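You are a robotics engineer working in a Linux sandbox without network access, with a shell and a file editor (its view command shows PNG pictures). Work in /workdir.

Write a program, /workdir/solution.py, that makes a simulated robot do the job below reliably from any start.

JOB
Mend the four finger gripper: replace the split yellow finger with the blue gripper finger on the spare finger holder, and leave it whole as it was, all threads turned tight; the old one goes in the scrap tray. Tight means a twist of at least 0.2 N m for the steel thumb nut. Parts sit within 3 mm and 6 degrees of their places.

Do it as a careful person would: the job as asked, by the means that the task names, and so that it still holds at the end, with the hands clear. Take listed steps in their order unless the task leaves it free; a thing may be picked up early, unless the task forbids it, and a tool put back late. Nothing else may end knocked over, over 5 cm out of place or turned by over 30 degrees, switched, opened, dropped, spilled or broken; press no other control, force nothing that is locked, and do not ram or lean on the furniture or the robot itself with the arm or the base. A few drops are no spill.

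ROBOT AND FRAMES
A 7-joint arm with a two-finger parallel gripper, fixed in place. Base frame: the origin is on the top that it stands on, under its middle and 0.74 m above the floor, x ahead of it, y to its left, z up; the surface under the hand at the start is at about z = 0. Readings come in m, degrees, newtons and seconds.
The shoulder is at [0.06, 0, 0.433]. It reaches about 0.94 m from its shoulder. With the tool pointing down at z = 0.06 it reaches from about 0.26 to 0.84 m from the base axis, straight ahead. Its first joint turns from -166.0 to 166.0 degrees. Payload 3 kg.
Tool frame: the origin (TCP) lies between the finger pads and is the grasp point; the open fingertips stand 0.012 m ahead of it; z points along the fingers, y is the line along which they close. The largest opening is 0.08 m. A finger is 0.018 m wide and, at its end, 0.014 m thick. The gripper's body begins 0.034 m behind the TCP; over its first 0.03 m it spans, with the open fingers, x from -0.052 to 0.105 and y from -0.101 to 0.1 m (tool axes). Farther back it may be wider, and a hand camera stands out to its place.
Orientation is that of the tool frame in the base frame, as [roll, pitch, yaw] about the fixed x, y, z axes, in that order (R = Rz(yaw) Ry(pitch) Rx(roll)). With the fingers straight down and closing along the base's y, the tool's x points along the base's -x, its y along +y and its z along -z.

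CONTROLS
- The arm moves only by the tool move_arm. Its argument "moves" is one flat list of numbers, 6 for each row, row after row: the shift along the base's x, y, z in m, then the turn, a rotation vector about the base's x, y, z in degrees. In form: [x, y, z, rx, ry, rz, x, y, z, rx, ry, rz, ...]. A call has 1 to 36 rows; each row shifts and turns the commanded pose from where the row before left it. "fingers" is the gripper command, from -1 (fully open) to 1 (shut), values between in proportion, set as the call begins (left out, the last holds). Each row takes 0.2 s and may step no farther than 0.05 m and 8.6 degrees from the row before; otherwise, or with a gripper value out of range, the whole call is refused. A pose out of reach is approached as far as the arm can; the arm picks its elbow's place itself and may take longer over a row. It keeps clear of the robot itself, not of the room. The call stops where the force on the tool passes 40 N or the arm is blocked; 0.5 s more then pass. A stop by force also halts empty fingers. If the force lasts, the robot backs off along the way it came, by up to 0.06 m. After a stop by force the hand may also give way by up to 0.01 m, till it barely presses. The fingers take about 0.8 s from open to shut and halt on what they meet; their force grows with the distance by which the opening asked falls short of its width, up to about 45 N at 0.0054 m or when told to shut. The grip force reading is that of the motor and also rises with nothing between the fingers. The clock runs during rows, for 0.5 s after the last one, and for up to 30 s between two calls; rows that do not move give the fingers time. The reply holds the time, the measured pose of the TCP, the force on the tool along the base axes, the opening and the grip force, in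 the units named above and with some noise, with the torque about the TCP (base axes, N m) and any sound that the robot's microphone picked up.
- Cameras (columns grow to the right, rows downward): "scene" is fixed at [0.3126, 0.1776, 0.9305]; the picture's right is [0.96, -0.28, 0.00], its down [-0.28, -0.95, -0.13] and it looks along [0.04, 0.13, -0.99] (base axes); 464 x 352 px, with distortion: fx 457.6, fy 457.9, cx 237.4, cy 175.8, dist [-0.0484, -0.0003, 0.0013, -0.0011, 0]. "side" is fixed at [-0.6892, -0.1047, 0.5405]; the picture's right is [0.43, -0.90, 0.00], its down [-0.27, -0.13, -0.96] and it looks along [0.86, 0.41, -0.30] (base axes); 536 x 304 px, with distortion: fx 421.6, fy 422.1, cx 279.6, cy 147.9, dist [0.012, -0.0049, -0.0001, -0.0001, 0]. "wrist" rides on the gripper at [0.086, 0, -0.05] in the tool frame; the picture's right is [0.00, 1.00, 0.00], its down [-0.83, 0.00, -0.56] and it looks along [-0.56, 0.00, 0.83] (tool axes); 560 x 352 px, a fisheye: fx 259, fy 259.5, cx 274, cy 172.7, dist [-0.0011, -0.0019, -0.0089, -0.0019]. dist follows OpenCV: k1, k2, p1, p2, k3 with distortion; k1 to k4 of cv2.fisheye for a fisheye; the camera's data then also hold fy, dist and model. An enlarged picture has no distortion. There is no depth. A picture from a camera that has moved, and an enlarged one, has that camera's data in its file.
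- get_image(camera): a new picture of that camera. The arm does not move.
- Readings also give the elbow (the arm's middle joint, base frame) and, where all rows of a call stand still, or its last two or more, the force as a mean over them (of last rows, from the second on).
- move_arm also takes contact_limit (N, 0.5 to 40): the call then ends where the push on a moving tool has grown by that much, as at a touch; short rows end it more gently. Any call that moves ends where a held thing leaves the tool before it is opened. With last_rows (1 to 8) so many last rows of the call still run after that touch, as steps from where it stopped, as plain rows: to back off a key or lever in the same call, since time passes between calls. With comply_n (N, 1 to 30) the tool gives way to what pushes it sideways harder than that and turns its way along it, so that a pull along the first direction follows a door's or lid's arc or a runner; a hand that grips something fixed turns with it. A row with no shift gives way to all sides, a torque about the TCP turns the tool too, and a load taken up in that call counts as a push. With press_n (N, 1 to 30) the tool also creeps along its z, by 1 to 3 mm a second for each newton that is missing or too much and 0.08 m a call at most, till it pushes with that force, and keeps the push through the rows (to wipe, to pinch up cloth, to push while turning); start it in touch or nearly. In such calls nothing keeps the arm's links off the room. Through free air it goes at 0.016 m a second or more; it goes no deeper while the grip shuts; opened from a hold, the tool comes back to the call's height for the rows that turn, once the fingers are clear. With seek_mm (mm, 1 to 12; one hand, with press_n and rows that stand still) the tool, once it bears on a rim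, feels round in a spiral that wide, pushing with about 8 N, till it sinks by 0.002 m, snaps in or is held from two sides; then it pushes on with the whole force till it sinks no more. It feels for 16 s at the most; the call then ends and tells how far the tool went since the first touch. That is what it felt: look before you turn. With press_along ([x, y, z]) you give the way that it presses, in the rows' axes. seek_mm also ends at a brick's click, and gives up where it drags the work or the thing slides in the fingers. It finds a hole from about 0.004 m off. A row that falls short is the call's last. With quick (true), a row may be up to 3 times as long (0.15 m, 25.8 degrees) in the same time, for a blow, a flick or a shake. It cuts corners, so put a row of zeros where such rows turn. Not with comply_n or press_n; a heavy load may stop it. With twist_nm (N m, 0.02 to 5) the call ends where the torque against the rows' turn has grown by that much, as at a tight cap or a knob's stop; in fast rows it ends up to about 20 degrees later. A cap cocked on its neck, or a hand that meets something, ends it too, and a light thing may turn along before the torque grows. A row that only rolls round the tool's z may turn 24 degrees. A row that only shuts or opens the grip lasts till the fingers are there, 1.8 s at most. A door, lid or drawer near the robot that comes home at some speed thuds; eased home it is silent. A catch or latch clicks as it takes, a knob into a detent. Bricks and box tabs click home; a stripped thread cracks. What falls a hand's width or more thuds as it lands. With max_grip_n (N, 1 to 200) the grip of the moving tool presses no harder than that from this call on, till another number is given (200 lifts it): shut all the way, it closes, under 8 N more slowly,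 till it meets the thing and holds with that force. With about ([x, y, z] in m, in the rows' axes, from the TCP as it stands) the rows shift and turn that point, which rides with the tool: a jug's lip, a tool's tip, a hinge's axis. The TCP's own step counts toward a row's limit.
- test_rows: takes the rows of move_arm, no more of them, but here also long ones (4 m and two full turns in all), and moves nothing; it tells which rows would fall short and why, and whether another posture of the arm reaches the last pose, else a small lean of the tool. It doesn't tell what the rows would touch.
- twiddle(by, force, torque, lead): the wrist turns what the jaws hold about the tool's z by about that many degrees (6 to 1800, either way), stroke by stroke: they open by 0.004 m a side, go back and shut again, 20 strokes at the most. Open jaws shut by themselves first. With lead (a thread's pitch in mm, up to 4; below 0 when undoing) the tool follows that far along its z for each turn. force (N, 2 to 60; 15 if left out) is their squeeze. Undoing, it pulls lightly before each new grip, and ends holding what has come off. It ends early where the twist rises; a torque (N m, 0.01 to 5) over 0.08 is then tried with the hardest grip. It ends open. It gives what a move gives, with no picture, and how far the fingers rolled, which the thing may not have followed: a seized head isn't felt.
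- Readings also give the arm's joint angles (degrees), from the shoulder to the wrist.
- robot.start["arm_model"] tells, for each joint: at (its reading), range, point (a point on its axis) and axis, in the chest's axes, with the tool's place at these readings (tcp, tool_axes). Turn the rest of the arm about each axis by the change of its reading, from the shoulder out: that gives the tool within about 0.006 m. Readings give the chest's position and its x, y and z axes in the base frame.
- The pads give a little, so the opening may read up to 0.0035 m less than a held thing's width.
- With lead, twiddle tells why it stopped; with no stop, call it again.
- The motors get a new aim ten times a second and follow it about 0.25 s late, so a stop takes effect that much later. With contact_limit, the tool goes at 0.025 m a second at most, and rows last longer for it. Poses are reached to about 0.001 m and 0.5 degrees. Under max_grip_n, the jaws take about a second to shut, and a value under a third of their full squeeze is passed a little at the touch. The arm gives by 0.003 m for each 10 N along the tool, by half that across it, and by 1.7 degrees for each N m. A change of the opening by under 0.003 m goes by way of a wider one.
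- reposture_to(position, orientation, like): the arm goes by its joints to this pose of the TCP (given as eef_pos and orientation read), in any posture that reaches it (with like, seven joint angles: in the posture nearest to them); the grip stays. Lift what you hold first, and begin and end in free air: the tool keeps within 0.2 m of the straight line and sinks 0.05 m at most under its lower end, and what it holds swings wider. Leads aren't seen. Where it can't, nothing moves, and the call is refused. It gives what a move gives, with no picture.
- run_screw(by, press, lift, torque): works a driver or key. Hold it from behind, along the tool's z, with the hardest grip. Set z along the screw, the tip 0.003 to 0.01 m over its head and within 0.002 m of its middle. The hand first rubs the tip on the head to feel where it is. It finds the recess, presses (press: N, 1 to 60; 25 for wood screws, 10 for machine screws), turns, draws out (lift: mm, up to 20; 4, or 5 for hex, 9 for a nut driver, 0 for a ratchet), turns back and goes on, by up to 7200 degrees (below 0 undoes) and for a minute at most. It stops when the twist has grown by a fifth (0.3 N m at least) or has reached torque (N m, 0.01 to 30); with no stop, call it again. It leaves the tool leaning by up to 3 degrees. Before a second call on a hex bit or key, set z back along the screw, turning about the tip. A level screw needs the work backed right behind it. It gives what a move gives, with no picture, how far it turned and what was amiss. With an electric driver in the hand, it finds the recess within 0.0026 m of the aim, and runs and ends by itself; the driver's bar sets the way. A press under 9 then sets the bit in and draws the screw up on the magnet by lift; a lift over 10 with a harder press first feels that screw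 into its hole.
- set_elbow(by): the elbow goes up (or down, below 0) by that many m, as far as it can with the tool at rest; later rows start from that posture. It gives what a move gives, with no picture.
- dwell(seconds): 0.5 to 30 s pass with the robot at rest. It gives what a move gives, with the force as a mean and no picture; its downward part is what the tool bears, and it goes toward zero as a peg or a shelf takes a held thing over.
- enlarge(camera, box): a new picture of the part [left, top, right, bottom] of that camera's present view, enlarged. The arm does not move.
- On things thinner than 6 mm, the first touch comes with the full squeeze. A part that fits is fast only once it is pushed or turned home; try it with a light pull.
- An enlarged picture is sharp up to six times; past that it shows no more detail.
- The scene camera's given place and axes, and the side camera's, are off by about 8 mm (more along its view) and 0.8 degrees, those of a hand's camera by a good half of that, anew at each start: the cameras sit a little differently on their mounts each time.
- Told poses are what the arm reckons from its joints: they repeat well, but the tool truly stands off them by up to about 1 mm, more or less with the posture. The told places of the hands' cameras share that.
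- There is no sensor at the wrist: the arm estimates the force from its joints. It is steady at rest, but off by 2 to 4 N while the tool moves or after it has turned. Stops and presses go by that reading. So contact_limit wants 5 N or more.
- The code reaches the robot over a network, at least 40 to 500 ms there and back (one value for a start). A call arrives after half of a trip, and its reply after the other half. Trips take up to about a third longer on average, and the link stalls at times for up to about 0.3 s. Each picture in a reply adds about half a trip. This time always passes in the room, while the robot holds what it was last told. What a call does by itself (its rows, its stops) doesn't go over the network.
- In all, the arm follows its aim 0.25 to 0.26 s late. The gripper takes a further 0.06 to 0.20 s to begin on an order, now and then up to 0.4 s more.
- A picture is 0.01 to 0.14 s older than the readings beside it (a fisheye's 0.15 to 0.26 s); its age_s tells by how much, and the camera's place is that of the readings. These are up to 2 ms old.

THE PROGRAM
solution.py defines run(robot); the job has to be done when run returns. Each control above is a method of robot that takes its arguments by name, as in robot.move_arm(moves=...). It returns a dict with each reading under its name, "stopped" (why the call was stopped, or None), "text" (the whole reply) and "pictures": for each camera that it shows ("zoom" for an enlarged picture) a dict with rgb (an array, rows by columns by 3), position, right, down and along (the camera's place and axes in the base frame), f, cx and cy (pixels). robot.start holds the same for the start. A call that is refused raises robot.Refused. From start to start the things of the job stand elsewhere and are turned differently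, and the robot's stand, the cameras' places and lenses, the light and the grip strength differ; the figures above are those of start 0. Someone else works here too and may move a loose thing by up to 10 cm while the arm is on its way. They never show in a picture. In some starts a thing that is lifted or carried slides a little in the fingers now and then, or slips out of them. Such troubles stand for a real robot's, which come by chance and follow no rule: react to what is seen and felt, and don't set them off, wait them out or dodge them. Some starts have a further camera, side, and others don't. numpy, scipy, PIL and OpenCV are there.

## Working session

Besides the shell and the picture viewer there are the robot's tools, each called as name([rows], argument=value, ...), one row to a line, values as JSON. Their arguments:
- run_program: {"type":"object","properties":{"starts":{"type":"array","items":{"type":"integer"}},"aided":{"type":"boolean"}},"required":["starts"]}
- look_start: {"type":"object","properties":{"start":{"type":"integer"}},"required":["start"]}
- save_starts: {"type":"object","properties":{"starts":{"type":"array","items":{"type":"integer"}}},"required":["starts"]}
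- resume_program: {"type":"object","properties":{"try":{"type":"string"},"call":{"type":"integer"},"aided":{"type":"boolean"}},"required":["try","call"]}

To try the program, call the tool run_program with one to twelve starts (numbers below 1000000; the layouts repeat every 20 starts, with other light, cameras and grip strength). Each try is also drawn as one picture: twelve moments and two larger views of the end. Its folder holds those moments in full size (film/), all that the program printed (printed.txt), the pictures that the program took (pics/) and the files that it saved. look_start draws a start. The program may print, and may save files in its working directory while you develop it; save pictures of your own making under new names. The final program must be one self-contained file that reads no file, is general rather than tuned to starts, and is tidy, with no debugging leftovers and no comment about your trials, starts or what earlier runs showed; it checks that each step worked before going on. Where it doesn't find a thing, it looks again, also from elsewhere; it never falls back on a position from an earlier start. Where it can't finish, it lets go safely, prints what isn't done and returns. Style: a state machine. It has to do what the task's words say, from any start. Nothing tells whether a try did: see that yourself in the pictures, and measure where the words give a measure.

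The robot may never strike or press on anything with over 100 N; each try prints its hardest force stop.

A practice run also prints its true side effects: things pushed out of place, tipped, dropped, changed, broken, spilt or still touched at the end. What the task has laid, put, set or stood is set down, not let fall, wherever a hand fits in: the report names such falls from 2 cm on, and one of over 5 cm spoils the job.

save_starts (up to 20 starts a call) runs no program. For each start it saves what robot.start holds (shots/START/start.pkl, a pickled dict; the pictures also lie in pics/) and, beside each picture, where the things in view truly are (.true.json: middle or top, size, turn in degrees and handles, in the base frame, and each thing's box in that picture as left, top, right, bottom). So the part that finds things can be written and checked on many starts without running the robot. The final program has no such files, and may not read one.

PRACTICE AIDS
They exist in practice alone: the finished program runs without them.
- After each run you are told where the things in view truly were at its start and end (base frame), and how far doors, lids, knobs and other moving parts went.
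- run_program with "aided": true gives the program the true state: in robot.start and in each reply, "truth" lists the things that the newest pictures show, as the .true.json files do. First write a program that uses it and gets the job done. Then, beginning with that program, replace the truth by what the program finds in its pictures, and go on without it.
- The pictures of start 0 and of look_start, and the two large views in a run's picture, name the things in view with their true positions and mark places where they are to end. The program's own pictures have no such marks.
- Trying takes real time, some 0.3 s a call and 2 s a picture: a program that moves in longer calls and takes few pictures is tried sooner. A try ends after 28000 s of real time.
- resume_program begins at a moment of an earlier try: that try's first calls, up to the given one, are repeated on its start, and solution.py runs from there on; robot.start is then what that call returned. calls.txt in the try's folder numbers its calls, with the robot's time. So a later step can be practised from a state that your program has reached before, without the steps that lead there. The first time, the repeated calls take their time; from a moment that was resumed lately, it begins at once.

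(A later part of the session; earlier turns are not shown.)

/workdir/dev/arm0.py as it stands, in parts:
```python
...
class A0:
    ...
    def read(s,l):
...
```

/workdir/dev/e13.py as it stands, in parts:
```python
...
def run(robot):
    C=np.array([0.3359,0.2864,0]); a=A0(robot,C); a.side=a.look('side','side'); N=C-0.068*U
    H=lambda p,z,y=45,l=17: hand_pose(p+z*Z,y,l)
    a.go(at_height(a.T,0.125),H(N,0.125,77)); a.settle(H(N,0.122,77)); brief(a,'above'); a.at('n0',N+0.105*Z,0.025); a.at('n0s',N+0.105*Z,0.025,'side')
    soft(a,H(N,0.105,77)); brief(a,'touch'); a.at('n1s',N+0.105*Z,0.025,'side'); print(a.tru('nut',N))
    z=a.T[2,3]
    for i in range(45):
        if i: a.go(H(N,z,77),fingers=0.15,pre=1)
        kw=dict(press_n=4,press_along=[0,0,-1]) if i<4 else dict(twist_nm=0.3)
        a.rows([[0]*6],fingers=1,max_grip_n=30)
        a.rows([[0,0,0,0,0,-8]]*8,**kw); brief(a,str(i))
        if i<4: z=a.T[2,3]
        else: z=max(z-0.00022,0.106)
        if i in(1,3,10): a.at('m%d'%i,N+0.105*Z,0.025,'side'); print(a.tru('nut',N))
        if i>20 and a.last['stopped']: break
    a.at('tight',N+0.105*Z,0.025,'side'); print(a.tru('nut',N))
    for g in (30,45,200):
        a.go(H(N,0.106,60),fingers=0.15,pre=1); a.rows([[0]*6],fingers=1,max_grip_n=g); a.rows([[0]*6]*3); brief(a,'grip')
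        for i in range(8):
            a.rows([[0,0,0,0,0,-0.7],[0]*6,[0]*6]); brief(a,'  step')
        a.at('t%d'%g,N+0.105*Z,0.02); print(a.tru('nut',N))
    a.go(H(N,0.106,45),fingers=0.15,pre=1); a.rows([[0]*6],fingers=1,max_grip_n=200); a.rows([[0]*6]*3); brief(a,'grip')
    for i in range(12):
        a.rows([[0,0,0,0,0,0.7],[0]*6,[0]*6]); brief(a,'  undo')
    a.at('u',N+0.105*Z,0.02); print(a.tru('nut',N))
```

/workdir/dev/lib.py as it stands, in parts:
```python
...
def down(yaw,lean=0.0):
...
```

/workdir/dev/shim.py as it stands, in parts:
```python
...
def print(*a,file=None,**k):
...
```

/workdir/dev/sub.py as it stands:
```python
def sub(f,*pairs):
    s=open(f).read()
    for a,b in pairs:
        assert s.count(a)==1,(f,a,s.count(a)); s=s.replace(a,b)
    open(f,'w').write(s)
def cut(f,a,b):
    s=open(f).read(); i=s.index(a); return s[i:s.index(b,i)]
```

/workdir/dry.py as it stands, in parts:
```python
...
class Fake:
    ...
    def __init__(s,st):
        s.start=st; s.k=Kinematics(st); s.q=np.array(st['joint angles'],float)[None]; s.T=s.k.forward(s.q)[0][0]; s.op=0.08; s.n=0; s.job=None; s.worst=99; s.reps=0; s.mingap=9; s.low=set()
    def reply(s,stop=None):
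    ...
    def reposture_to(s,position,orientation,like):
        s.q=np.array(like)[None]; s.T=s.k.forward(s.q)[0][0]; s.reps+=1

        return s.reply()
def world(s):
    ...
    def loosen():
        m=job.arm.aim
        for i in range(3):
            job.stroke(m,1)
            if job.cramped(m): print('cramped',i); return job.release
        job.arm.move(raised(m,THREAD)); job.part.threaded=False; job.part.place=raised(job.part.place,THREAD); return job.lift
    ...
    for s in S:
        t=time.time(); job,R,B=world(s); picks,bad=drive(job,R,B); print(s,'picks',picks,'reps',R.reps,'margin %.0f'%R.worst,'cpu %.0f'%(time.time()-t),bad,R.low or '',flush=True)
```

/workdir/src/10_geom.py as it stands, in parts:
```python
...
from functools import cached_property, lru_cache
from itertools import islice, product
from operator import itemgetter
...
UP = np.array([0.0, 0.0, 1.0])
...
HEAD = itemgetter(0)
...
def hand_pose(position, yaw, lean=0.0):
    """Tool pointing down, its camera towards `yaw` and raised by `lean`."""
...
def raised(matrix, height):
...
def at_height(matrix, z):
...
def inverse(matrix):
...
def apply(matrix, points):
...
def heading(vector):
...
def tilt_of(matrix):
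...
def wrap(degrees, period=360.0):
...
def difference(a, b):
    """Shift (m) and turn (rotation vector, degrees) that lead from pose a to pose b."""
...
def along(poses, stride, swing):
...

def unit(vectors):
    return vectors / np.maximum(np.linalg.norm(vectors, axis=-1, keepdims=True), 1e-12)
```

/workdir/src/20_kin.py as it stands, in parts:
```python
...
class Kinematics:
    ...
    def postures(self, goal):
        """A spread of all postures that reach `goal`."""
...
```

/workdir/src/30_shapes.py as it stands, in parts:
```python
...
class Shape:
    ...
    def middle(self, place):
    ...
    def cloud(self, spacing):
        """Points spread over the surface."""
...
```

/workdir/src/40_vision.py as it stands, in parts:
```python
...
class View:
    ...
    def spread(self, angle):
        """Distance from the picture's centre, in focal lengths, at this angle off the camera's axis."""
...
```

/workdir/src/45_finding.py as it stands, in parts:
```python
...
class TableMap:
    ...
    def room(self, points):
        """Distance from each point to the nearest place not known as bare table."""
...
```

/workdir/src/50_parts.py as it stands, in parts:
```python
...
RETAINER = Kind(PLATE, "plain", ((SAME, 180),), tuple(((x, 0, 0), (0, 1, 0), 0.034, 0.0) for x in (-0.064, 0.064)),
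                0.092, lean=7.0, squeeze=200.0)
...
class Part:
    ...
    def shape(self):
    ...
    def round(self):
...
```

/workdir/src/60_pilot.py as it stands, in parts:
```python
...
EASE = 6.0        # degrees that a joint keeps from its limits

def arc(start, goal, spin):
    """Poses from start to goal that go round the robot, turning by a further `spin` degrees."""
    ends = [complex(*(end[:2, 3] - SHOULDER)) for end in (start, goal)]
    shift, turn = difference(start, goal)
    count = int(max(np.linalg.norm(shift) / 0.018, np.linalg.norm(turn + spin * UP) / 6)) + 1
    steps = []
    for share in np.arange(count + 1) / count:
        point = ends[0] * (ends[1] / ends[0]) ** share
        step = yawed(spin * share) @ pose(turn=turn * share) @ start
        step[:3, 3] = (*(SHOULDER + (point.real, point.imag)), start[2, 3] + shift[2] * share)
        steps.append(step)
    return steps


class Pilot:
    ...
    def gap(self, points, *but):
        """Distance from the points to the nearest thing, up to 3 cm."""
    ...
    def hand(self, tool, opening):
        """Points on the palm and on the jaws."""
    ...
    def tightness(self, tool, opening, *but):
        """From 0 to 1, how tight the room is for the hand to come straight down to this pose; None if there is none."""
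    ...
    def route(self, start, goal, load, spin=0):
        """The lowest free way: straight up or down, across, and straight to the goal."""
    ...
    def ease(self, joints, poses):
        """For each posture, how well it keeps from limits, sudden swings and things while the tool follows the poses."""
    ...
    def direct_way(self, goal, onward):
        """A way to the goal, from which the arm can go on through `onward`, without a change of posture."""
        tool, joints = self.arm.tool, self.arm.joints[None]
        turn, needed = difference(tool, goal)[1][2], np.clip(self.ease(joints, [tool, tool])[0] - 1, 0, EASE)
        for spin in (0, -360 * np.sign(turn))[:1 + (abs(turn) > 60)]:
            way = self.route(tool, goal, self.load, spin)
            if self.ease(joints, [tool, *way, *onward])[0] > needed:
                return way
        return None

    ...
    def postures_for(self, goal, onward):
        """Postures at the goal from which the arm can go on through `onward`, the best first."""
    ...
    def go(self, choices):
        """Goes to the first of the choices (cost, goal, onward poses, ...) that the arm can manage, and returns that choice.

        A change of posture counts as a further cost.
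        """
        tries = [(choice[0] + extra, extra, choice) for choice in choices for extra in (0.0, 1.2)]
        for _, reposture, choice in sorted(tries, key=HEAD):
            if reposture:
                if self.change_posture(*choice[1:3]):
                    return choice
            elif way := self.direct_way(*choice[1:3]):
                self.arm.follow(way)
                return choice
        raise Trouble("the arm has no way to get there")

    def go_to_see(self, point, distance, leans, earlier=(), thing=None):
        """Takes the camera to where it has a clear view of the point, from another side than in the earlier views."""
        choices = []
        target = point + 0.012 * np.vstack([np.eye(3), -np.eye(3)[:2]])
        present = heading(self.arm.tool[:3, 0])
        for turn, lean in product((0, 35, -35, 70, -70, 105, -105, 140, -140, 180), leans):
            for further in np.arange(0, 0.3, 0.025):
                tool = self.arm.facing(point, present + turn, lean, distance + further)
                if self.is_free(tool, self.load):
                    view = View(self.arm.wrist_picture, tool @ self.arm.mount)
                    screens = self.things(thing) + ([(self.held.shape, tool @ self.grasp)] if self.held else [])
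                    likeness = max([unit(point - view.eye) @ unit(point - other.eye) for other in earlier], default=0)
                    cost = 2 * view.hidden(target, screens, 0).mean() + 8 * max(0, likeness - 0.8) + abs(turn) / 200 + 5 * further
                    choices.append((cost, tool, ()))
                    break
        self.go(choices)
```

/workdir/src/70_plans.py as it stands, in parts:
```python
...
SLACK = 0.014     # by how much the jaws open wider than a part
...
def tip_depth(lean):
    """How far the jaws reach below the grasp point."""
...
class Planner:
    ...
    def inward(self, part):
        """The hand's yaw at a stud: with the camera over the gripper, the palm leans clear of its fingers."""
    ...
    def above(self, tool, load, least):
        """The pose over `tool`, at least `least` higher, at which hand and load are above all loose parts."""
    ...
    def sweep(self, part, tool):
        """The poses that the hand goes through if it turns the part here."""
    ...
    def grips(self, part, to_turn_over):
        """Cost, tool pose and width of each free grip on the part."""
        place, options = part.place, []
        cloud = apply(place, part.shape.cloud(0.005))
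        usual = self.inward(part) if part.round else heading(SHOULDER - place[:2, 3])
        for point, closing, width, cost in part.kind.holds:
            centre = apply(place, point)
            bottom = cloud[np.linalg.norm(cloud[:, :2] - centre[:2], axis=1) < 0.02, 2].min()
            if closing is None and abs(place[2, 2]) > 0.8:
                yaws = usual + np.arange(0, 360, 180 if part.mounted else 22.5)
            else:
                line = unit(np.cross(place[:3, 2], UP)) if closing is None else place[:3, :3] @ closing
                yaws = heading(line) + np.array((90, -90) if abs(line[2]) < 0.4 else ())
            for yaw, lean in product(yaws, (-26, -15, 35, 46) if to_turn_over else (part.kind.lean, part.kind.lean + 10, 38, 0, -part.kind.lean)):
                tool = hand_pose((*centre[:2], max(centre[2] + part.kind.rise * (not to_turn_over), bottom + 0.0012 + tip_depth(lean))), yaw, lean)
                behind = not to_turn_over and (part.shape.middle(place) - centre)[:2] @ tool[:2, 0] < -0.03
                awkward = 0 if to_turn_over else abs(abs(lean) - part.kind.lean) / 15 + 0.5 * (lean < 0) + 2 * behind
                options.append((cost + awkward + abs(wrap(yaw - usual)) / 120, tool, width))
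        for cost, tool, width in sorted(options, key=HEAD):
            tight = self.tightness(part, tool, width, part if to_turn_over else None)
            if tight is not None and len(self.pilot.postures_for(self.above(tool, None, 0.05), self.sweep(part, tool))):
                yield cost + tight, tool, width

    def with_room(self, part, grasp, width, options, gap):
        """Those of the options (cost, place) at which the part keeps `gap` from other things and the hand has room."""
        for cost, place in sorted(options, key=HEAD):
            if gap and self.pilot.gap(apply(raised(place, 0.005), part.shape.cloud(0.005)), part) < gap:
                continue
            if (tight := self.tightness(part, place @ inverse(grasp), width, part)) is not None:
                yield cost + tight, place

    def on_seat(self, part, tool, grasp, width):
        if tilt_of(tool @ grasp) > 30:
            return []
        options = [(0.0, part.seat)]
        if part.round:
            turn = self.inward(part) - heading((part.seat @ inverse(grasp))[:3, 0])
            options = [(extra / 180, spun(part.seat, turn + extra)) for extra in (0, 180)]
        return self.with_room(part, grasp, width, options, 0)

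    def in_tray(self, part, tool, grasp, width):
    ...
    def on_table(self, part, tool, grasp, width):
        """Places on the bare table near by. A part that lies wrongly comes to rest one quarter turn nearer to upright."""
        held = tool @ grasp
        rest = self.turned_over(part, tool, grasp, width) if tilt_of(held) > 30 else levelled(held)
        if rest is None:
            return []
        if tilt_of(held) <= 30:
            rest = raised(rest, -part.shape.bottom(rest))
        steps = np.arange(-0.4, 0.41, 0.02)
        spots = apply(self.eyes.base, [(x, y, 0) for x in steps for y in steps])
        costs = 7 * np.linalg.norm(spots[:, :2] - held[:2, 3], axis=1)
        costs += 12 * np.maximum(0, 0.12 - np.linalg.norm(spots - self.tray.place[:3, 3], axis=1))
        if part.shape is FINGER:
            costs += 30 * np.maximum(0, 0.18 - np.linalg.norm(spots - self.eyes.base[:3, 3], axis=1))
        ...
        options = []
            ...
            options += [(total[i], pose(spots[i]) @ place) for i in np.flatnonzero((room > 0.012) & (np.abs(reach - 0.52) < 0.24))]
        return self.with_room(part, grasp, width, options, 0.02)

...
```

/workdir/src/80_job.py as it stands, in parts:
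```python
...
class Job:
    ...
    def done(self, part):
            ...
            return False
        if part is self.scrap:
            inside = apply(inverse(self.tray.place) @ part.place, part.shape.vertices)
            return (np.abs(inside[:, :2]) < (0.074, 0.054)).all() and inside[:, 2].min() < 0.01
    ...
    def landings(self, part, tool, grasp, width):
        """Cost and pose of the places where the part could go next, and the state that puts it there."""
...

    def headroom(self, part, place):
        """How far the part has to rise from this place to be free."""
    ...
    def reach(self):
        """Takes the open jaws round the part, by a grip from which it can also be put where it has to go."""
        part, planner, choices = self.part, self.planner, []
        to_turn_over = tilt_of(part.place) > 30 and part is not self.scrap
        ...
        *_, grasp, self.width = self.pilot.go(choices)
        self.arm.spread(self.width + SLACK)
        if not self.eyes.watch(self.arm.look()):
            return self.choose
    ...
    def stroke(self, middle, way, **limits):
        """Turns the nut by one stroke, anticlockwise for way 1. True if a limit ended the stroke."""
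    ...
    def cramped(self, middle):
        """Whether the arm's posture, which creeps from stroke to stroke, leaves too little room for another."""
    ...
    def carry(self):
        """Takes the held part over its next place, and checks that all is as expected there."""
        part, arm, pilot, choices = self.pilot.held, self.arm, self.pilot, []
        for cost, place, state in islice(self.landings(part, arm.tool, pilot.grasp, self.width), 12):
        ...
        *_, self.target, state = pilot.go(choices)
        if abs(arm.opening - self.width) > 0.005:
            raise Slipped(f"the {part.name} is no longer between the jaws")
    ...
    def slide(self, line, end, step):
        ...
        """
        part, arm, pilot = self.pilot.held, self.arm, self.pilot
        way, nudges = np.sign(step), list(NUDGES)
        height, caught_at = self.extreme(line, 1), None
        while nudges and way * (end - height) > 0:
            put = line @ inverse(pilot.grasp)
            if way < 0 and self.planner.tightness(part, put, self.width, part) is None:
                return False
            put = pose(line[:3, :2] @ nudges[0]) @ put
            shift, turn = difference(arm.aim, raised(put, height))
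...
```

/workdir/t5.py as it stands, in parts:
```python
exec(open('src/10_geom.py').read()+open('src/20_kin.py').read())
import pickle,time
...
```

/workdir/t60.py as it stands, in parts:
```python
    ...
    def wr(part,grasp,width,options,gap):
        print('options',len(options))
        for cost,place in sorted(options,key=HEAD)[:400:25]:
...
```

```bash
cd /workdir && cp -r src src_0930 && cat > t61.py <<'EOF'
exec(open('dry.py').read().split("if __name__")[0]); V=False
for s in [int(a) for a in sys.argv[1:]]:
    job,R,B=world(s); p=job.pilot; pl=job.planner
    print(s,B[:2,3])
    for nut in job.parts[8:9]:
        for turn,lean in [(0,10),(0,14),(0,24),(180,-14),(180,-18),(180,-21),(180,-24),(180,-28),(180,-34)]:
            c=apply(nut.place,(0,0,0.002)); tool=hand_pose((*c[:2],c[2]+0.008),pl.inward(nut)+turn,lean)
            t=pl.tightness(nut,tool,0.0256,None); g=min(p.gap(p.hand(st,0)[0]) for st in along(pl.sweep(nut,tool)[:3],1,5))
            J=p.model.postures(pl.above(tool,None,0.05)); e=p.ease(J,[pl.above(tool,None,0.05),*pl.sweep(nut,tool)]) if len(J) else np.zeros(0)
            std=J[:,5]>5
            print('   ',nut.name,turn,lean,t,'gap %.4f'%g,'n',len(J),'best',e.max(initial=-99).round(),len(J) and J[e.argmax()].round(),'std',e[std].max(initial=-99).round(),std.any() and J[std][e[std].argmax()].round())
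EOF
python3 t61.py 0 1 3 6 7 9 10
```

```text
0 [0.265 0.286]
    near thumb nut 0 10 None gap 0.0014 n 99 best 16.0 [ 95.  12. -19. 159. 125.  -2.  87.] std 7.0 [  -7.   12.   44.  164. -110.    7.  -80.]
    near thumb nut 0 14 0.40223239431260044 gap 0.0058 n 94 best 13.0 [  -3.   11.   42.  162. -127.    7.  -60.] std 13.0 [  -3.   11.   42.  162. -127.    7.  -60.]
    near thumb nut 0 24 0.16130582116534206 gap 0.0120 n 59 best -2.0 [141.  21. -63. 162. 159.  13.  58.] std -2.0 [141.  21. -63. 162. 159.  13.  58.]
    near thumb nut 180 -14 None gap 0.0020 n 85 best 13.0 [ -60.  -15.  137.  160.  136.    4. -102.] std 3.0 [126.  16. -48. 161. 131.   5. -95.]
    near thumb nut 180 -18 0.43669793300711396 gap 0.0060 n 69 best 4.0 [ 131.   18.  -54.  160.  146.    7. -110.] std 4.0 [ 131.   18.  -54.  160.  146.    7. -110.]
    near thumb nut 180 -21 0.4406719111452125 gap 0.0067 n 55 best -2.0 [ 135.   19.  -59.  161.  154.   10. -118.] std -2.0 [ 135.   19.  -59.  161.  154.   10. -118.]
    near thumb nut 180 -24 None gap 0.0008 n 50 best -1.0 [ -42.  -20.  118.  162.  162.   12. -126.] std -1.0 [ -42.  -20.  118.  162.  162.   12. -126.]
    near thumb nut 180 -28 None gap -0.0072 n 38 best -2.0 [  16.    5.   36.  165. -160.   18. -194.] std -2.0 [  16.    5.   36.  165. -160.   18. -194.]
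    near thumb nut 180 -34 None gap -0.0190 n 40 best -3.0 [  -9.    6.   61.  169. -161.   27. -194.] std -3.0 [  -9.    6.   61.  169. -161.   27. -194.]
1 [0.336 0.216]
    near thumb nut 0 10 None gap 0.0014 n 114 best 15.0 [  -5.   11.   21.  160. -123.   -1.  -85.] std 12.0 [-86. -11. 142. 163. 113.   5.  79.]
    near thumb nut 0 14 0.40223239431260227 gap 0.0058 n 103 best 13.0 [-83. -12. 137. 162. 129.   7.  62.] std 13.0 [-83. -12. 137. 162. 129.   7.  62.]
    near thumb nut 0 24 0.1613058211653432 gap 0.0120 n 82 best 5.0 [ 115.  -34. -112.  167. -143.   22.  -88.] std 5.0 [ 115.  -34. -112.  167. -143.   22.  -88.]
    near thumb nut 180 -14 None gap 0.0020 n 90 best 13.0 [  97.   12.  -43.  162.  129.    7. -118.] std 13.0 [  97.   12.  -43.  162.  129.    7. -118.]
    near thumb nut 180 -18 0.43669793300711396 gap 0.0060 n 87 best 10.0 [ 115.   15.  -60.  164.  135.   13. -122.] std 10.0 [ 115.   15.  -60.  164.  135.   13. -122.]
    near thumb nut 180 -21 0.23241695353230235 gap 0.0089 n 74 best 8.0 [ 131.   25.  -71.  167.  135.   23. -114.] std 8.0 [ 131.   25.  -71.  167.  135.   23. -114.]
    near thumb nut 180 -24 0.09287311820442354 gap 0.0119 n 71 best 5.0 [ 113.  -36. -112.  167. -142.   24.   89.] std 5.0 [ 113.  -36. -112.  167. -142.   24.   89.]
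    near thumb nut 180 -28 0.005082386254183586 gap 0.0152 n 46 best 3.0 [ -73.   44.   67.  169. -147.   29.   86.] std 3.0 [ -73.   44.   67.  169. -147.   29.   86.]
    near thumb nut 180 -34 0.0 gap 0.0099 n 38 best -1.0 [ -93.   71.   54.  174. -154.   43.   54.] std -1.0 [ -93.   71.   54.  174. -154.   43.   54.]
3 [0.336 0.216]
    near thumb nut 0 10 None gap 0.0014 n 117 best 15.0 [  -8.   12.   25.  161. -122.   -0.  -88.] std 13.0 [ 93.  11. -38. 163. 113.   5.  79.]
    near thumb nut 0 14 0.40223239431260227 gap 0.0058 n 100 best 13.0 [ 95.  11. -41. 162. 130.   7.  60.] std 13.0 [ 95.  11. -41. 162. 130.   7.  60.]
    near thumb nut 0 24 0.1613058211653432 gap 0.0120 n 75 best 5.0 [ -64.   33.   68.  167. -143.   22.  -86.] std 5.0 [ -64.   33.   68.  167. -143.   22.  -86.]
    near thumb nut 180 -14 None gap 0.0020 n 90 best 13.0 [  97.   12.  -43.  162.  129.    7. -118.] std 13.0 [  97.   12.  -43.  162.  129.    7. -118.]
    near thumb nut 180 -18 0.43669793300711396 gap 0.0060 n 79 best 10.0 [ -65.  -15.  120.  164.  135.   13. -122.] std 10.0 [ -65.  -15.  120.  164.  135.   13. -122.]
    near thumb nut 180 -21 0.23241695353230235 gap 0.0089 n 72 best 8.0 [ -52.  -22.  110.  167.  136.   21. -117.] std 8.0 [ -52.  -22.  110.  167.  136.   21. -117.]
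    near thumb nut 180 -24 0.09287311820442354 gap 0.0119 n 68 best 5.0 [ 113.  -37. -112.  168. -141.   24.   89.] std 5.0 [ 113.  -37. -112.  168. -141.   24.   89.]
    near thumb nut 180 -28 0.005082386254183586 gap 0.0152 n 52 best 3.0 [ -73.   44.   67.  169. -147.   29.   85.] std 3.0 [ -73.   44.   67.  169. -147.   29.   85.]
    near thumb nut 180 -34 0.0 gap 0.0099 n 34 best -1.0 [  89.  -68. -125.  174. -154.   41.   58.] std -1.0 [  89.  -68. -125.  174. -154.   41.   58.]
6 [0.336 0.286]
    near thumb nut 0 10 None gap 0.0014 n 152 best 17.0 [ -17.   17.   44.  159.  -98.    8. -102.] std 17.0 [ -17.   17.   44.  159.  -98.    8. -102.]
    near thumb nut 0 14 0.40223239431260044 gap 0.0058 n 131 best 20.0 [ 93.  15. -30. 155. 122.   3.  79.] std 18.0 [ -13.   17.   41.  157. -117.    7.  -84.]
    near thumb nut 0 24 0.16130582116534206 gap 0.0120 n 80 best 7.0 [130.  27. -63. 159. 139.  19.  71.] std 7.0 [130.  27. -63. 159. 139.  19.  71.]
    near thumb nut 180 -14 None gap 0.0020 n 125 best 19.0 [ 98.  16. -34. 156. 120.   4. -99.] std 19.0 [103.  17. -38. 156. 118.   6. -96.]
    near thumb nut 180 -18 0.4366979330071113 gap 0.0060 n 122 best 17.0 [ 116.   20.  -51.  157.  129.   11. -104.] std 17.0 [ 116.   20.  -51.  157.  129.   11. -104.]
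    near thumb nut 180 -21 0.23241695353230044 gap 0.0089 n 88 best 14.0 [ 125.   24.  -59.  158.  134.   16. -106.] std 14.0 [ 125.   24.  -59.  158.  134.   16. -106.]
    near thumb nut 180 -24 0.09287311820442225 gap 0.0119 n 91 best 6.0 [ 129.   27.  -62.  159.  140.   19. -110.] std 6.0 [ 129.   27.  -62.  159.  140.   19. -110.]
    near thumb nut 180 -28 0.005082386254183285 gap 0.0152 n 57 best -2.0 [ 129.   26.  -63.  160.  150.   21. -121.] std -2.0 [ 129.   26.  -63.  160.  150.   21. -121.]
    near thumb nut 180 -34 0.0 gap 0.0099 n 55 best -2.0 [ 136.   31.  -67.  163.  158.   28. -123.] std -2.0 [ 136.   31.  -67.  163.  158.   28. -123.]
7 [0.371 0.251]
    near thumb nut 0 10 None gap 0.0014 n 176 best 17.0 [ -31.   19.   48.  159.  -97.    9. -114.] std 17.0 [ -31.   19.   48.  159.  -97.    9. -114.]
    near thumb nut 0 14 0.40223239431260044 gap 0.0058 n 148 best 20.0 [ -13.   16.   32.  155. -121.    3.  -87.] std 19.0 [ -23.   18.   41.  156. -117.    5.  -93.]
    near thumb nut 0 24 0.16130582116534206 gap 0.0120 n 91 best 13.0 [-53. -32. 112. 162. 132.  27.  72.] std 13.0 [-53. -32. 112. 162. 132.  27.  72.]
    near thumb nut 180 -14 None gap 0.0020 n 176 best 20.0 [  84.   14.  -31.  156.  117.    5. -106.] std 20.0 [  84.   14.  -31.  156.  117.    5. -106.]
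    near thumb nut 180 -18 0.4366979330071113 gap 0.0060 n 120 best 18.0 [ -76.  -18.  130.  157.  126.   12. -112.] std 18.0 [ -76.  -18.  130.  157.  126.   12. -112.]
    near thumb nut 180 -21 0.23241695353230044 gap 0.0089 n 101 best 16.0 [ -63.  -24.  119.  159.  129.   19. -111.] std 16.0 [ -63.  -24.  119.  159.  129.   19. -111.]
    near thumb nut 180 -24 0.09287311820442225 gap 0.0119 n 82 best 13.0 [ -53.  -32.  112.  162.  132.   27. -108.] std 13.0 [ -53.  -32.  112.  162.  132.   27. -108.]
    near thumb nut 180 -28 0.005082386254183285 gap 0.0158 n 84 best 5.0 [ 131.   37.  -70.  163.  139.   33. -109.] std 5.0 [ 131.   37.  -70.  163.  139.   33. -109.]
    near thumb nut 180 -34 0.0 gap 0.0208 n 74 best -0.0 [  96.  -79. -122.  168. -148.   50.   55.] std -0.0 [  96.  -79. -122.  168. -148.   50.   55.]
9 [0.336 0.357]
    near thumb nut 0 10 None gap 0.0014 n 127 best 17.0 [ 39.  23.  26. 139. 128. -17.  67.] std 16.0 [   1.   19.   38.  153.  -83.   10. -106.]
    near thumb nut 0 14 0.40223239431260044 gap 0.0058 n 128 best 18.0 [   4.   19.   35.  151. -100.    9.  -90.] std 18.0 [   4.   19.   35.  151. -100.    9.  -90.]
    near thumb nut 0 24 0.16130582116534206 gap 0.0120 n 111 best 12.0 [-58. -28. 130. 149. 136.  12.  78.] std 12.0 [-58. -28. 130. 149. 136.  12.  78.]
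    near thumb nut 180 -14 None gap 0.0020 n 160 best 17.0 [101.  20. -30. 151. 101.   3. -72.] std 15.0 [111.  23. -40. 151. 100.   7. -69.]
    near thumb nut 180 -18 0.43669793300711396 gap 0.0060 n 158 best 21.0 [101.  21. -31. 147. 123.   3. -95.] std 20.0 [108.  23. -37. 148. 120.   5. -90.]
    near thumb nut 180 -21 0.23241695353230235 gap 0.0089 n 143 best 15.0 [-62. -26. 134. 149. 128.  10. -95.] std 15.0 [-62. -26. 134. 149. 128.  10. -95.]
    near thumb nut 180 -24 0.09287311820442354 gap 0.0048 n 110 best 13.0 [ -58.  -28.  129.  149.  136.   12. -101.] std 13.0 [ -58.  -28.  129.  149.  136.   12. -101.]
    near thumb nut 180 -28 None gap -0.0012 n 77 best 4.0 [ 130.   33.  -57.  151.  143.   17. -104.] std 4.0 [ 130.   33.  -57.  151.  143.   17. -104.]
    near thumb nut 180 -34 None gap -0.0033 n 59 best -1.0 [ 135.   36.  -61.  152.  155.   22. -112.] std -1.0 [ 135.   36.  -61.  152.  155.   22. -112.]
10 [0.336 0.286]
    near thumb nut 0 10 None gap 0.0014 n 160 best 17.0 [ -10.   15.   38.  159.  -98.    6. -102.] std 17.0 [ -10.   15.   38.  159.  -98.    6. -102.]
    near thumb nut 0 14 0.40223239431260044 gap 0.0058 n 132 best 19.0 [  -4.   15.   33.  156. -120.    5.  -79.] std 19.0 [  -7.   16.   36.  156. -119.    5.  -80.]
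    near thumb nut 0 24 0.16130582116534206 gap 0.0120 n 91 best 7.0 [130.  27. -63. 159. 139.  19.  71.] std 7.0 [130.  27. -63. 159. 139.  19.  71.]
    near thumb nut 180 -14 None gap 0.0020 n 153 best 19.0 [ 98.  16. -34. 156. 120.   4. -99.] std 19.0 [105.  17. -40. 157. 117.   6. -95.]
    near thumb nut 180 -18 0.4366979330071113 gap 0.0060 n 129 best 17.0 [ 116.   20.  -51.  157.  129.   11. -104.] std 17.0 [ 116.   20.  -51.  157.  129.   11. -104.]
    near thumb nut 180 -21 0.23241695353230044 gap 0.0089 n 86 best 13.0 [ 124.   24.  -58.  158.  134.   15. -107.] std 13.0 [ 124.   24.  -58.  158.  134.   15. -107.]
    near thumb nut 180 -24 0.09287311820442225 gap 0.0119 n 81 best 7.0 [ 130.   28.  -63.  159.  139.   19. -108.] std 7.0 [ 130.   28.  -63.  159.  139.   19. -108.]
    near thumb nut 180 -28 0.005082386254183285 gap 0.0152 n 65 best -1.0 [ 131.   28.  -64.  160.  149.   22. -118.] std -1.0 [ 131.   28.  -64.  160.  149.   22. -118.]
    near thumb nut 180 -34 0.0 gap 0.0099 n 56 best -2.0 [ 137.   32.  -68.  163.  158.   28. -122.] std -2.0 [ 137.   32.  -68.  163.  158.   28. -122.]
```

```bash
cd /workdir && cat > e1.py <<'EOF'
exec(open('dev/sub.py').read())
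sub('src/10_geom.py',
('''def unit(vectors):''','''def in_order(options, variants):
    """The variants of the options, the cheapest first, worked out only as far as they are needed.

    Options and variants begin with their cost. The options come in order, and none costs more than its variants.
    """
    waiting = []
    for option in options:
        while waiting and waiting[0][0] <= option[0]:
            yield waiting.pop(0)
        waiting = sorted([*waiting, *variants(*option)], key=HEAD)
    yield from waiting


def unit(vectors):'''))
sub('src/60_pilot.py',
('''def arc(start, goal, spin):''','''def spins(start, goal):
    """Further turns with which the hand may go from start to goal: none, or else the long way round."""
    turn = difference(start, goal)[1][2]
    return (0, -360 * np.sign(turn))[:1 + (abs(turn) > 60)]


def arc(start, goal, spin):'''),
(cut('src/60_pilot.py','''        turn, needed = difference''','''                return way'''),
'''        needed = np.clip(self.ease(joints, [tool, tool])[0] - 1, 0, EASE)
        for spin in spins(tool, goal):
            way = self.route(tool, goal, self.load, spin)
            if self.ease(joints, [tool, *way, *onward])[0] > needed:
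'''),
(cut('src/60_pilot.py','''        """Goes to the first of the choices''','''            if reposture:'''),
'''        """Goes to the first of the choices (cost, goal, onward poses, ...) that the arm can manage, and returns that choice.

        A change of posture counts as a further cost, a high one with a part in the jaws: from up there it would fall far.
        """
        def ways(cost, *rest):
            return [(cost + extra, extra, (cost, *rest)) for extra in (0.0, 5.0 if self.held else 1.2)]

        for _, reposture, choice in in_order(choices, ways):
'''),
('''        self.go(choices)''','''        self.go(sorted(choices, key=HEAD))'''))
sub('src/70_plans.py',
(cut('src/70_plans.py','''            if closing is None and abs(place[2, 2]) > 0.8:''','''    def on_seat('''),
'''            if closing is None and abs(place[2, 2]) > 0.8:
                yaws = usual + np.arange(0, 360, 180 if part.mounted else 7.5)
            else:
                line = unit(np.cross(place[:3, 2], UP)) if closing is None else place[:3, :3] @ closing
                yaws = heading(line) + np.array((90, -90) if abs(line[2]) < 0.4 else ())
            leans = (part.kind.lean, part.kind.lean + 10, 0, -part.kind.lean, -part.kind.lean - 7, 38, -33, 50)
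            for (number, yaw), lean in product(enumerate(yaws), (-26, -15, 35, 46) if to_turn_over else leans):
                tool = hand_pose((*centre[:2], max(centre[2] + part.kind.rise * (not to_turn_over), bottom + 0.0012 + tip_depth(lean))), yaw, lean)
                behind = not to_turn_over and (part.shape.middle(place) - centre)[:2] @ tool[:2, 0] < -0.03
                awkward = 0 if to_turn_over else abs(abs(lean) - part.kind.lean) / 12 + 1.5 * (lean < 0) + 2 * behind
                in_between = len(yaws) > 2 and number % 4 > 0
                options.append((cost + awkward + 4 * in_between + abs(wrap(yaw - usual)) / 120, tool, width))

        def if_free(cost, tool, width):
            tight = self.tightness(part, tool, width, part if to_turn_over else None)
            if tight is not None and len(self.pilot.postures_for(self.above(tool, None, 0.05), self.sweep(part, tool))):
                yield cost + tight, tool, width

        return in_order(sorted(options, key=HEAD), if_free)

    def with_room(self, part, grasp, width, options, gap=0.0, weight=1.0):
        """Those of the options (cost, place) at which the part keeps `gap` from other things and the hand has room."""
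        def if_free(cost, place):
            if not gap or self.pilot.gap(apply(raised(place, 0.005), part.shape.cloud(0.005)), part) >= gap:
                if (tight := self.tightness(part, place @ inverse(grasp), width, part)) is not None:
                    yield cost + weight * tight, place

        return in_order(sorted(options, key=HEAD), if_free)

'''),
('''options, 0)''','''options)'''),
('''for x in steps for y in steps])''','''for x in steps for y in steps]) * (1, 1, 0)'''),
('''options, 0.02)''','''options, 0.02 if part.kind is RETAINER else 0.029, weight=6.0)'''))
sub('src/80_job.py',
(cut('src/80_job.py','''        if part is self.scrap:
            yield from''','''    def headroom'''),
'''        home = []
        if part is self.scrap:
            home = [(cost, place, self.set_down) for cost, place in self.planner.in_tray(part, tool, grasp, width)]
        elif part is self.due and not part.lost:
            home = [(cost, place, self.insert) for cost, place in self.planner.on_seat(part, tool, grasp, width)]
        yield from home
        yield from ((cost + 6 * (part is self.due), place, self.set_down) for cost, place in self.planner.on_table(part, tool, grasp, width))

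    def plans(self, cost, tool, width):
        """Choices for the pilot that begin with this grip on the part. They cost less if the arm can go straight on to put it down."""
        part, planner = self.part, self.planner
        grasp = inverse(tool) @ part.place
        lifted = planner.above(tool, (part, grasp), self.headroom(part, part.place))
        hover, here = planner.above(tool, None, 0.05), [*planner.sweep(part, tool), lifted]
        for rank, (extra, place, _) in enumerate(islice(self.landings(part, tool, grasp, width), 3)):
            put = place @ inverse(grasp)
            top = max(lifted[2, 3], planner.above(put, (part, grasp), self.headroom(part, place))[2, 3])
            for spin in spins(tool, put):
                there = [*arc(at_height(tool, top), at_height(put, top), spin), *planner.sweep(part, put)]
                yield cost + extra + abs(spin) / 720, hover, here + there, grasp, width
            if rank == 0:
                yield cost + extra + 3, hover, here, grasp, width

'''),
(cut('src/80_job.py','''        part, planner, choices = self.part, self.planner, []''','''        self.arm.spread(self.width + SLACK)
        if not self.eyes.watch'''),
'''        part = self.part
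        grips = self.planner.grips(part, tilt_of(part.place) > 30 and part is not self.scrap)
        *_, grasp, self.width = self.pilot.go(in_order(islice(grips, 40), self.plans))
'''),
(cut('src/80_job.py','''        part, arm, pilot, choices = self.pilot.held''','''        if abs(arm.opening - self.width) > 0.005:'''),
'''        part, arm, pilot = self.pilot.held, self.arm, self.pilot

        def choice(cost, place, state):
            put = place @ inverse(pilot.grasp)
            return cost, self.planner.above(put, pilot.load, self.headroom(part, place) + 0.005), self.planner.sweep(part, put), place, state

        *_, self.target, state = pilot.go(starmap(choice, islice(self.landings(part, arm.tool, pilot.grasp, self.width), 150)))
'''))
sub('src/10_geom.py',('islice, product','islice, product, starmap'))
sub('dry.py',
('''s.reps=0;''','''s.reps=0; s.held=[];'''),
('''s.reps+=1
''','''s.reps+=1
        if s.job.pilot.held and s.job.pilot.held.name not in s.held[-1:]: s.held.append(s.job.pilot.held.name)
'''),
('''        for i in range(3):
            job.stroke(m,1)
            if job.cramped(m): print('cramped',i); return job.release''','''        for i in range(12):
            job.stroke(m,1)
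            if job.cramped(m): print('cramped',i); return job.release'''),
("""'reps',R.reps,""","""'reps',R.reps,'HELD',R.held,"""))
EOF
python3 e1.py && cat dryall.sh && python3 dry.py 1 && python3 dry.py 3
```

```text
export OMP_NUM_THREADS=1 OPENBLAS_NUM_THREADS=1; timeout 560 python3 dry.py 1 2 3 4 5 6 7 8 9 10 > d1.txt 2>&1 & timeout 560 python3 dry.py 11 12 13 14 15 16 17 18 19 0 > d2.txt 2>&1; wait; cat d1.txt d2.txt | grep -v Done | sed 's/the arm has no way to get there/noway/g'
reach  far thumb nut        uv [0.068 0.    0.107] yaw -180 lean  14  j [ 48.  26.  -7. 141.   5.  28.  -8.] 3.5s
carry  far thumb nut        uv [ 0.16  -0.06   0.136] yaw -180 lean  14  j [ 44.  31. -10. 122.   4.  41. -13.] 0.5s
reach  near thumb nut       uv [-0.068  0.     0.107] yaw   -0 lean  14  j [ -18.   26.   35.  156. -146.   13.  -67.] 3.4s
carry  near thumb nut       uv [-0.1   -0.1    0.136] yaw  -90 lean  14  j [ -51.   18.   54.  164. -102.   25.  -34.] 6.5s
reach  near spacer          uv [-0.068  0.     0.095] yaw    0 lean  17  j [ -16.   29.   34.  156. -156.   16.  -57.] 7.6s
carry  near spacer          uv [ 0.12  -0.1    0.134] yaw  -60 lean  17  j [ 24.  26.  -1. 137. -69.  11. -74.] 41.6s
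reach  far spacer           uv [ 0.068 -0.     0.095] yaw  180 lean  17  j [ 34.  28.   5. 138.  -8.  31.   1.] 10.1s
carry  far spacer           uv [0.16  0.02  0.134] yaw  150 lean  17  j [ 35.  31.   6. 123.   6.  42.  20.] 0.4s
reach  retainer plate       uv [ 0.064 -0.     0.086] yaw  180 lean   7  j [ 35.  28.   3. 145.  -9.  14.   1.] 1.1s
carry  retainer plate       uv [0.204 0.12  0.157] yaw  180 lean   7  j [ 42.  31.  10. 120.  -8.  37.  13.] 0.1s
reach  split yellow finger  uv [-0.02   0.024  0.145] yaw  180 lean  10  j [ 32.  10.   8. 161.  -7.  19.   2.] 0.4s
carry  split yellow finger  uv [ 0.29  -0.021  0.198] yaw  180 lean  10  j [33. 38.  8. 97. -7. 55. -1.] 0.3s
reach  spare blue finger    uv [-0.028  0.153  0.079] yaw -137 lean  10  j [ 53.  26.   5. 154. -38.  12.   7.] 0.9s
carry  spare blue finger    uv [-0.02   0.024  0.198] yaw  180 lean  10  j [ 28.  -2.  15. 162.   0.  30.  -3.] 0.2s
reach  retainer plate       uv [0.204 0.12  0.014] yaw  180 lean   7  j [ 42.  51.  10. 111. -16.  26.  18.] 0.8s
carry  retainer plate       uv [0.064 0.    0.219] yaw  180 lean   7  j [ 24.   4.  15. 149.  -3.  34.  -3.] 0.1s
reach  far spacer           uv [0.16  0.02  0.015] yaw  150 lean  17  j [ 31.  49.   9. 115.  -0.  32.  23.] 1.2s
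carry  far spacer           uv [ 0.068 -0.     0.135] yaw  180 lean  17  j [ 27.  22.  12. 140. -11.  36.   3.] 0.2s
reach  near spacer          uv [ 0.12  -0.1    0.015] yaw  -60 lean  17  j [ 48.  56.  -8. 105. 144. -13.  94.] 4.1s
carry  near spacer          uv [-0.068  0.     0.135] yaw    0 lean  17  j [ 79.  15. -30. 159. 148.  11.  39.] 0.5s
reach  near thumb nut       uv [-0.1   -0.1    0.018] yaw  -90 lean  14  j [ -40.   49.   37.  152. -127.   43.  -21.] 6.0s
carry  near thumb nut       uv [-0.068 -0.     0.138] yaw   -0 lean  14  j [ -38.   24.   50.  161. -131.   13.  -86.] 0.6s
reach  far thumb nut        uv [ 0.16  -0.06   0.018] yaw  180 lean  14  j [ 35.  48.  -1. 115.  -4.  31.  -7.] 6.2s
carry  far thumb nut        uv [0.068 0.    0.138] yaw  180 lean  14  j [ 38.  20.   1. 142.  -4.  32.  -2.] 0.2s
Done: the spare finger is in, both nuts are tight and the split finger is in the scrap tray.
1 picks 12 reps 100 HELD ['near spacer'] margin 4 cpu 99 [] 
reach  far thumb nut        uv [0.068 0.    0.108] yaw -180 lean  14  j [ 48.  26.  -8. 141.   5.  28.  -9.] 4.2s
carry  far thumb nut        uv [ 0.16  -0.02   0.137] yaw -150 lean  14  j [ 47.  30.  -8. 125.  -7.  37. -29.] 0.4s
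reach  near thumb nut       uv [-0.068  0.     0.107] yaw    0 lean  14  j [ 89.  25. -35. 158. 139.  17.  54.] 3.6s
carry  near thumb nut       uv [ 0.14  -0.08   0.136] yaw   90 lean  14  j [ 66.  34. -35. 128.  56.  41.  32.] 29.0s
reach  near spacer          uv [-0.068  0.     0.095] yaw    0 lean  17  j [ 63.  23. -17. 155. 158.  15.  25.] 6.8s
carry  near spacer          uv [0.24  0.1   0.134] yaw   60 lean  17  j [ 62.  36. -11. 119.  54.  25.  80.] 9.4s
reach  far spacer           uv [0.068 0.    0.095] yaw -180 lean  17  j [ 51.  29. -10. 138.   8.  31. -10.] 10.3s
carry  far spacer           uv [0.16  0.04  0.134] yaw  150 lean  17  j [ 53.  31. -10. 122.  20.  44.  13.] 0.5s
reach  retainer plate       uv [0.064 0.    0.086] yaw  180 lean   7  j [ 49.  28.  -7. 144.  13.  15. -15.] 0.7s
carry  retainer plate       uv [0.104 0.14  0.157] yaw  180 lean   7  j [ 64.  20.  -6. 139.   8.  28.   6.] 0.1s
reach  split yellow finger  uv [-0.02   0.024  0.145] yaw  180 lean  10  j [ 57.  10. -13. 161.   6.  19.  -7.] 0.5s
carry  split yellow finger  uv [ 0.29  -0.021  0.198] yaw  180 lean  10  j [ 52.  39. -15.  97.  10.  56. -11.] 0.4s
reach  spare blue finger    uv [-0.074 -0.083  0.079] yaw  151 lean -17  j [  81.   37.  -38.  154.  147.   22. -112.] 3.7s
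carry  spare blue finger    uv [-0.02   0.024  0.198] yaw -180 lean -17  j [  86.    4.  -28.  159.  118.   -2. -105.] 0.6s
reach  retainer plate       uv [0.104 0.14  0.014] yaw  180 lean   7  j [ 55.  44.   2. 130.   1.  13.  11.] 1.5s
carry  retainer plate       uv [ 0.064 -0.     0.219] yaw  180 lean   7  j [ 44.   4.  -5. 149.  -1.  34.  -5.] 0.1s
reach  far spacer           uv [0.16  0.04  0.015] yaw  180 lean  17  j [ 47.  48.  -2. 114.   3.  34.  -2.] 1.8s
carry  far spacer           uv [0.068 0.    0.135] yaw  180 lean  17  j [ 45.  22.  -5. 140.   1.  36.  -5.] 0.3s
reach  near spacer          uv [0.24  0.1   0.015] yaw   30 lean  17  j [ 53.  54.   4. 109.  67.   3.  94.] 3.3s
carry  near spacer          uv [-0.068 -0.     0.135] yaw    0 lean  17  j [ 82.  15. -33. 160. 146.  12.  41.] 0.4s
reach  near thumb nut       uv [ 0.14  -0.08   0.018] yaw  -30 lean  14  j [  -0.   52.   21.  120. -104.   16.  -81.] 5.0s
carry  near thumb nut       uv [-0.068  0.     0.138] yaw   -0 lean  14  j [ -30.   21.   45.  160. -136.   10.  -79.] 0.7s
reach  far thumb nut        uv [ 0.16  -0.02   0.018] yaw -150 lean  14  j [ 43.  47.  -4. 118. -11.  27. -24.] 7.7s
carry  far thumb nut        uv [0.068 0.    0.138] yaw  180 lean  14  j [ 44.  20.  -4. 142.   0.  32.  -5.] 0.2s
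Done: the spare finger is in, both nuts are tight and the split finger is in the scrap tray.
3 picks 12 reps 126 HELD ['near thumb nut', 'spare blue finger', 'near spacer', 'near thumb nut'] margin 4 cpu 94 [] 
```

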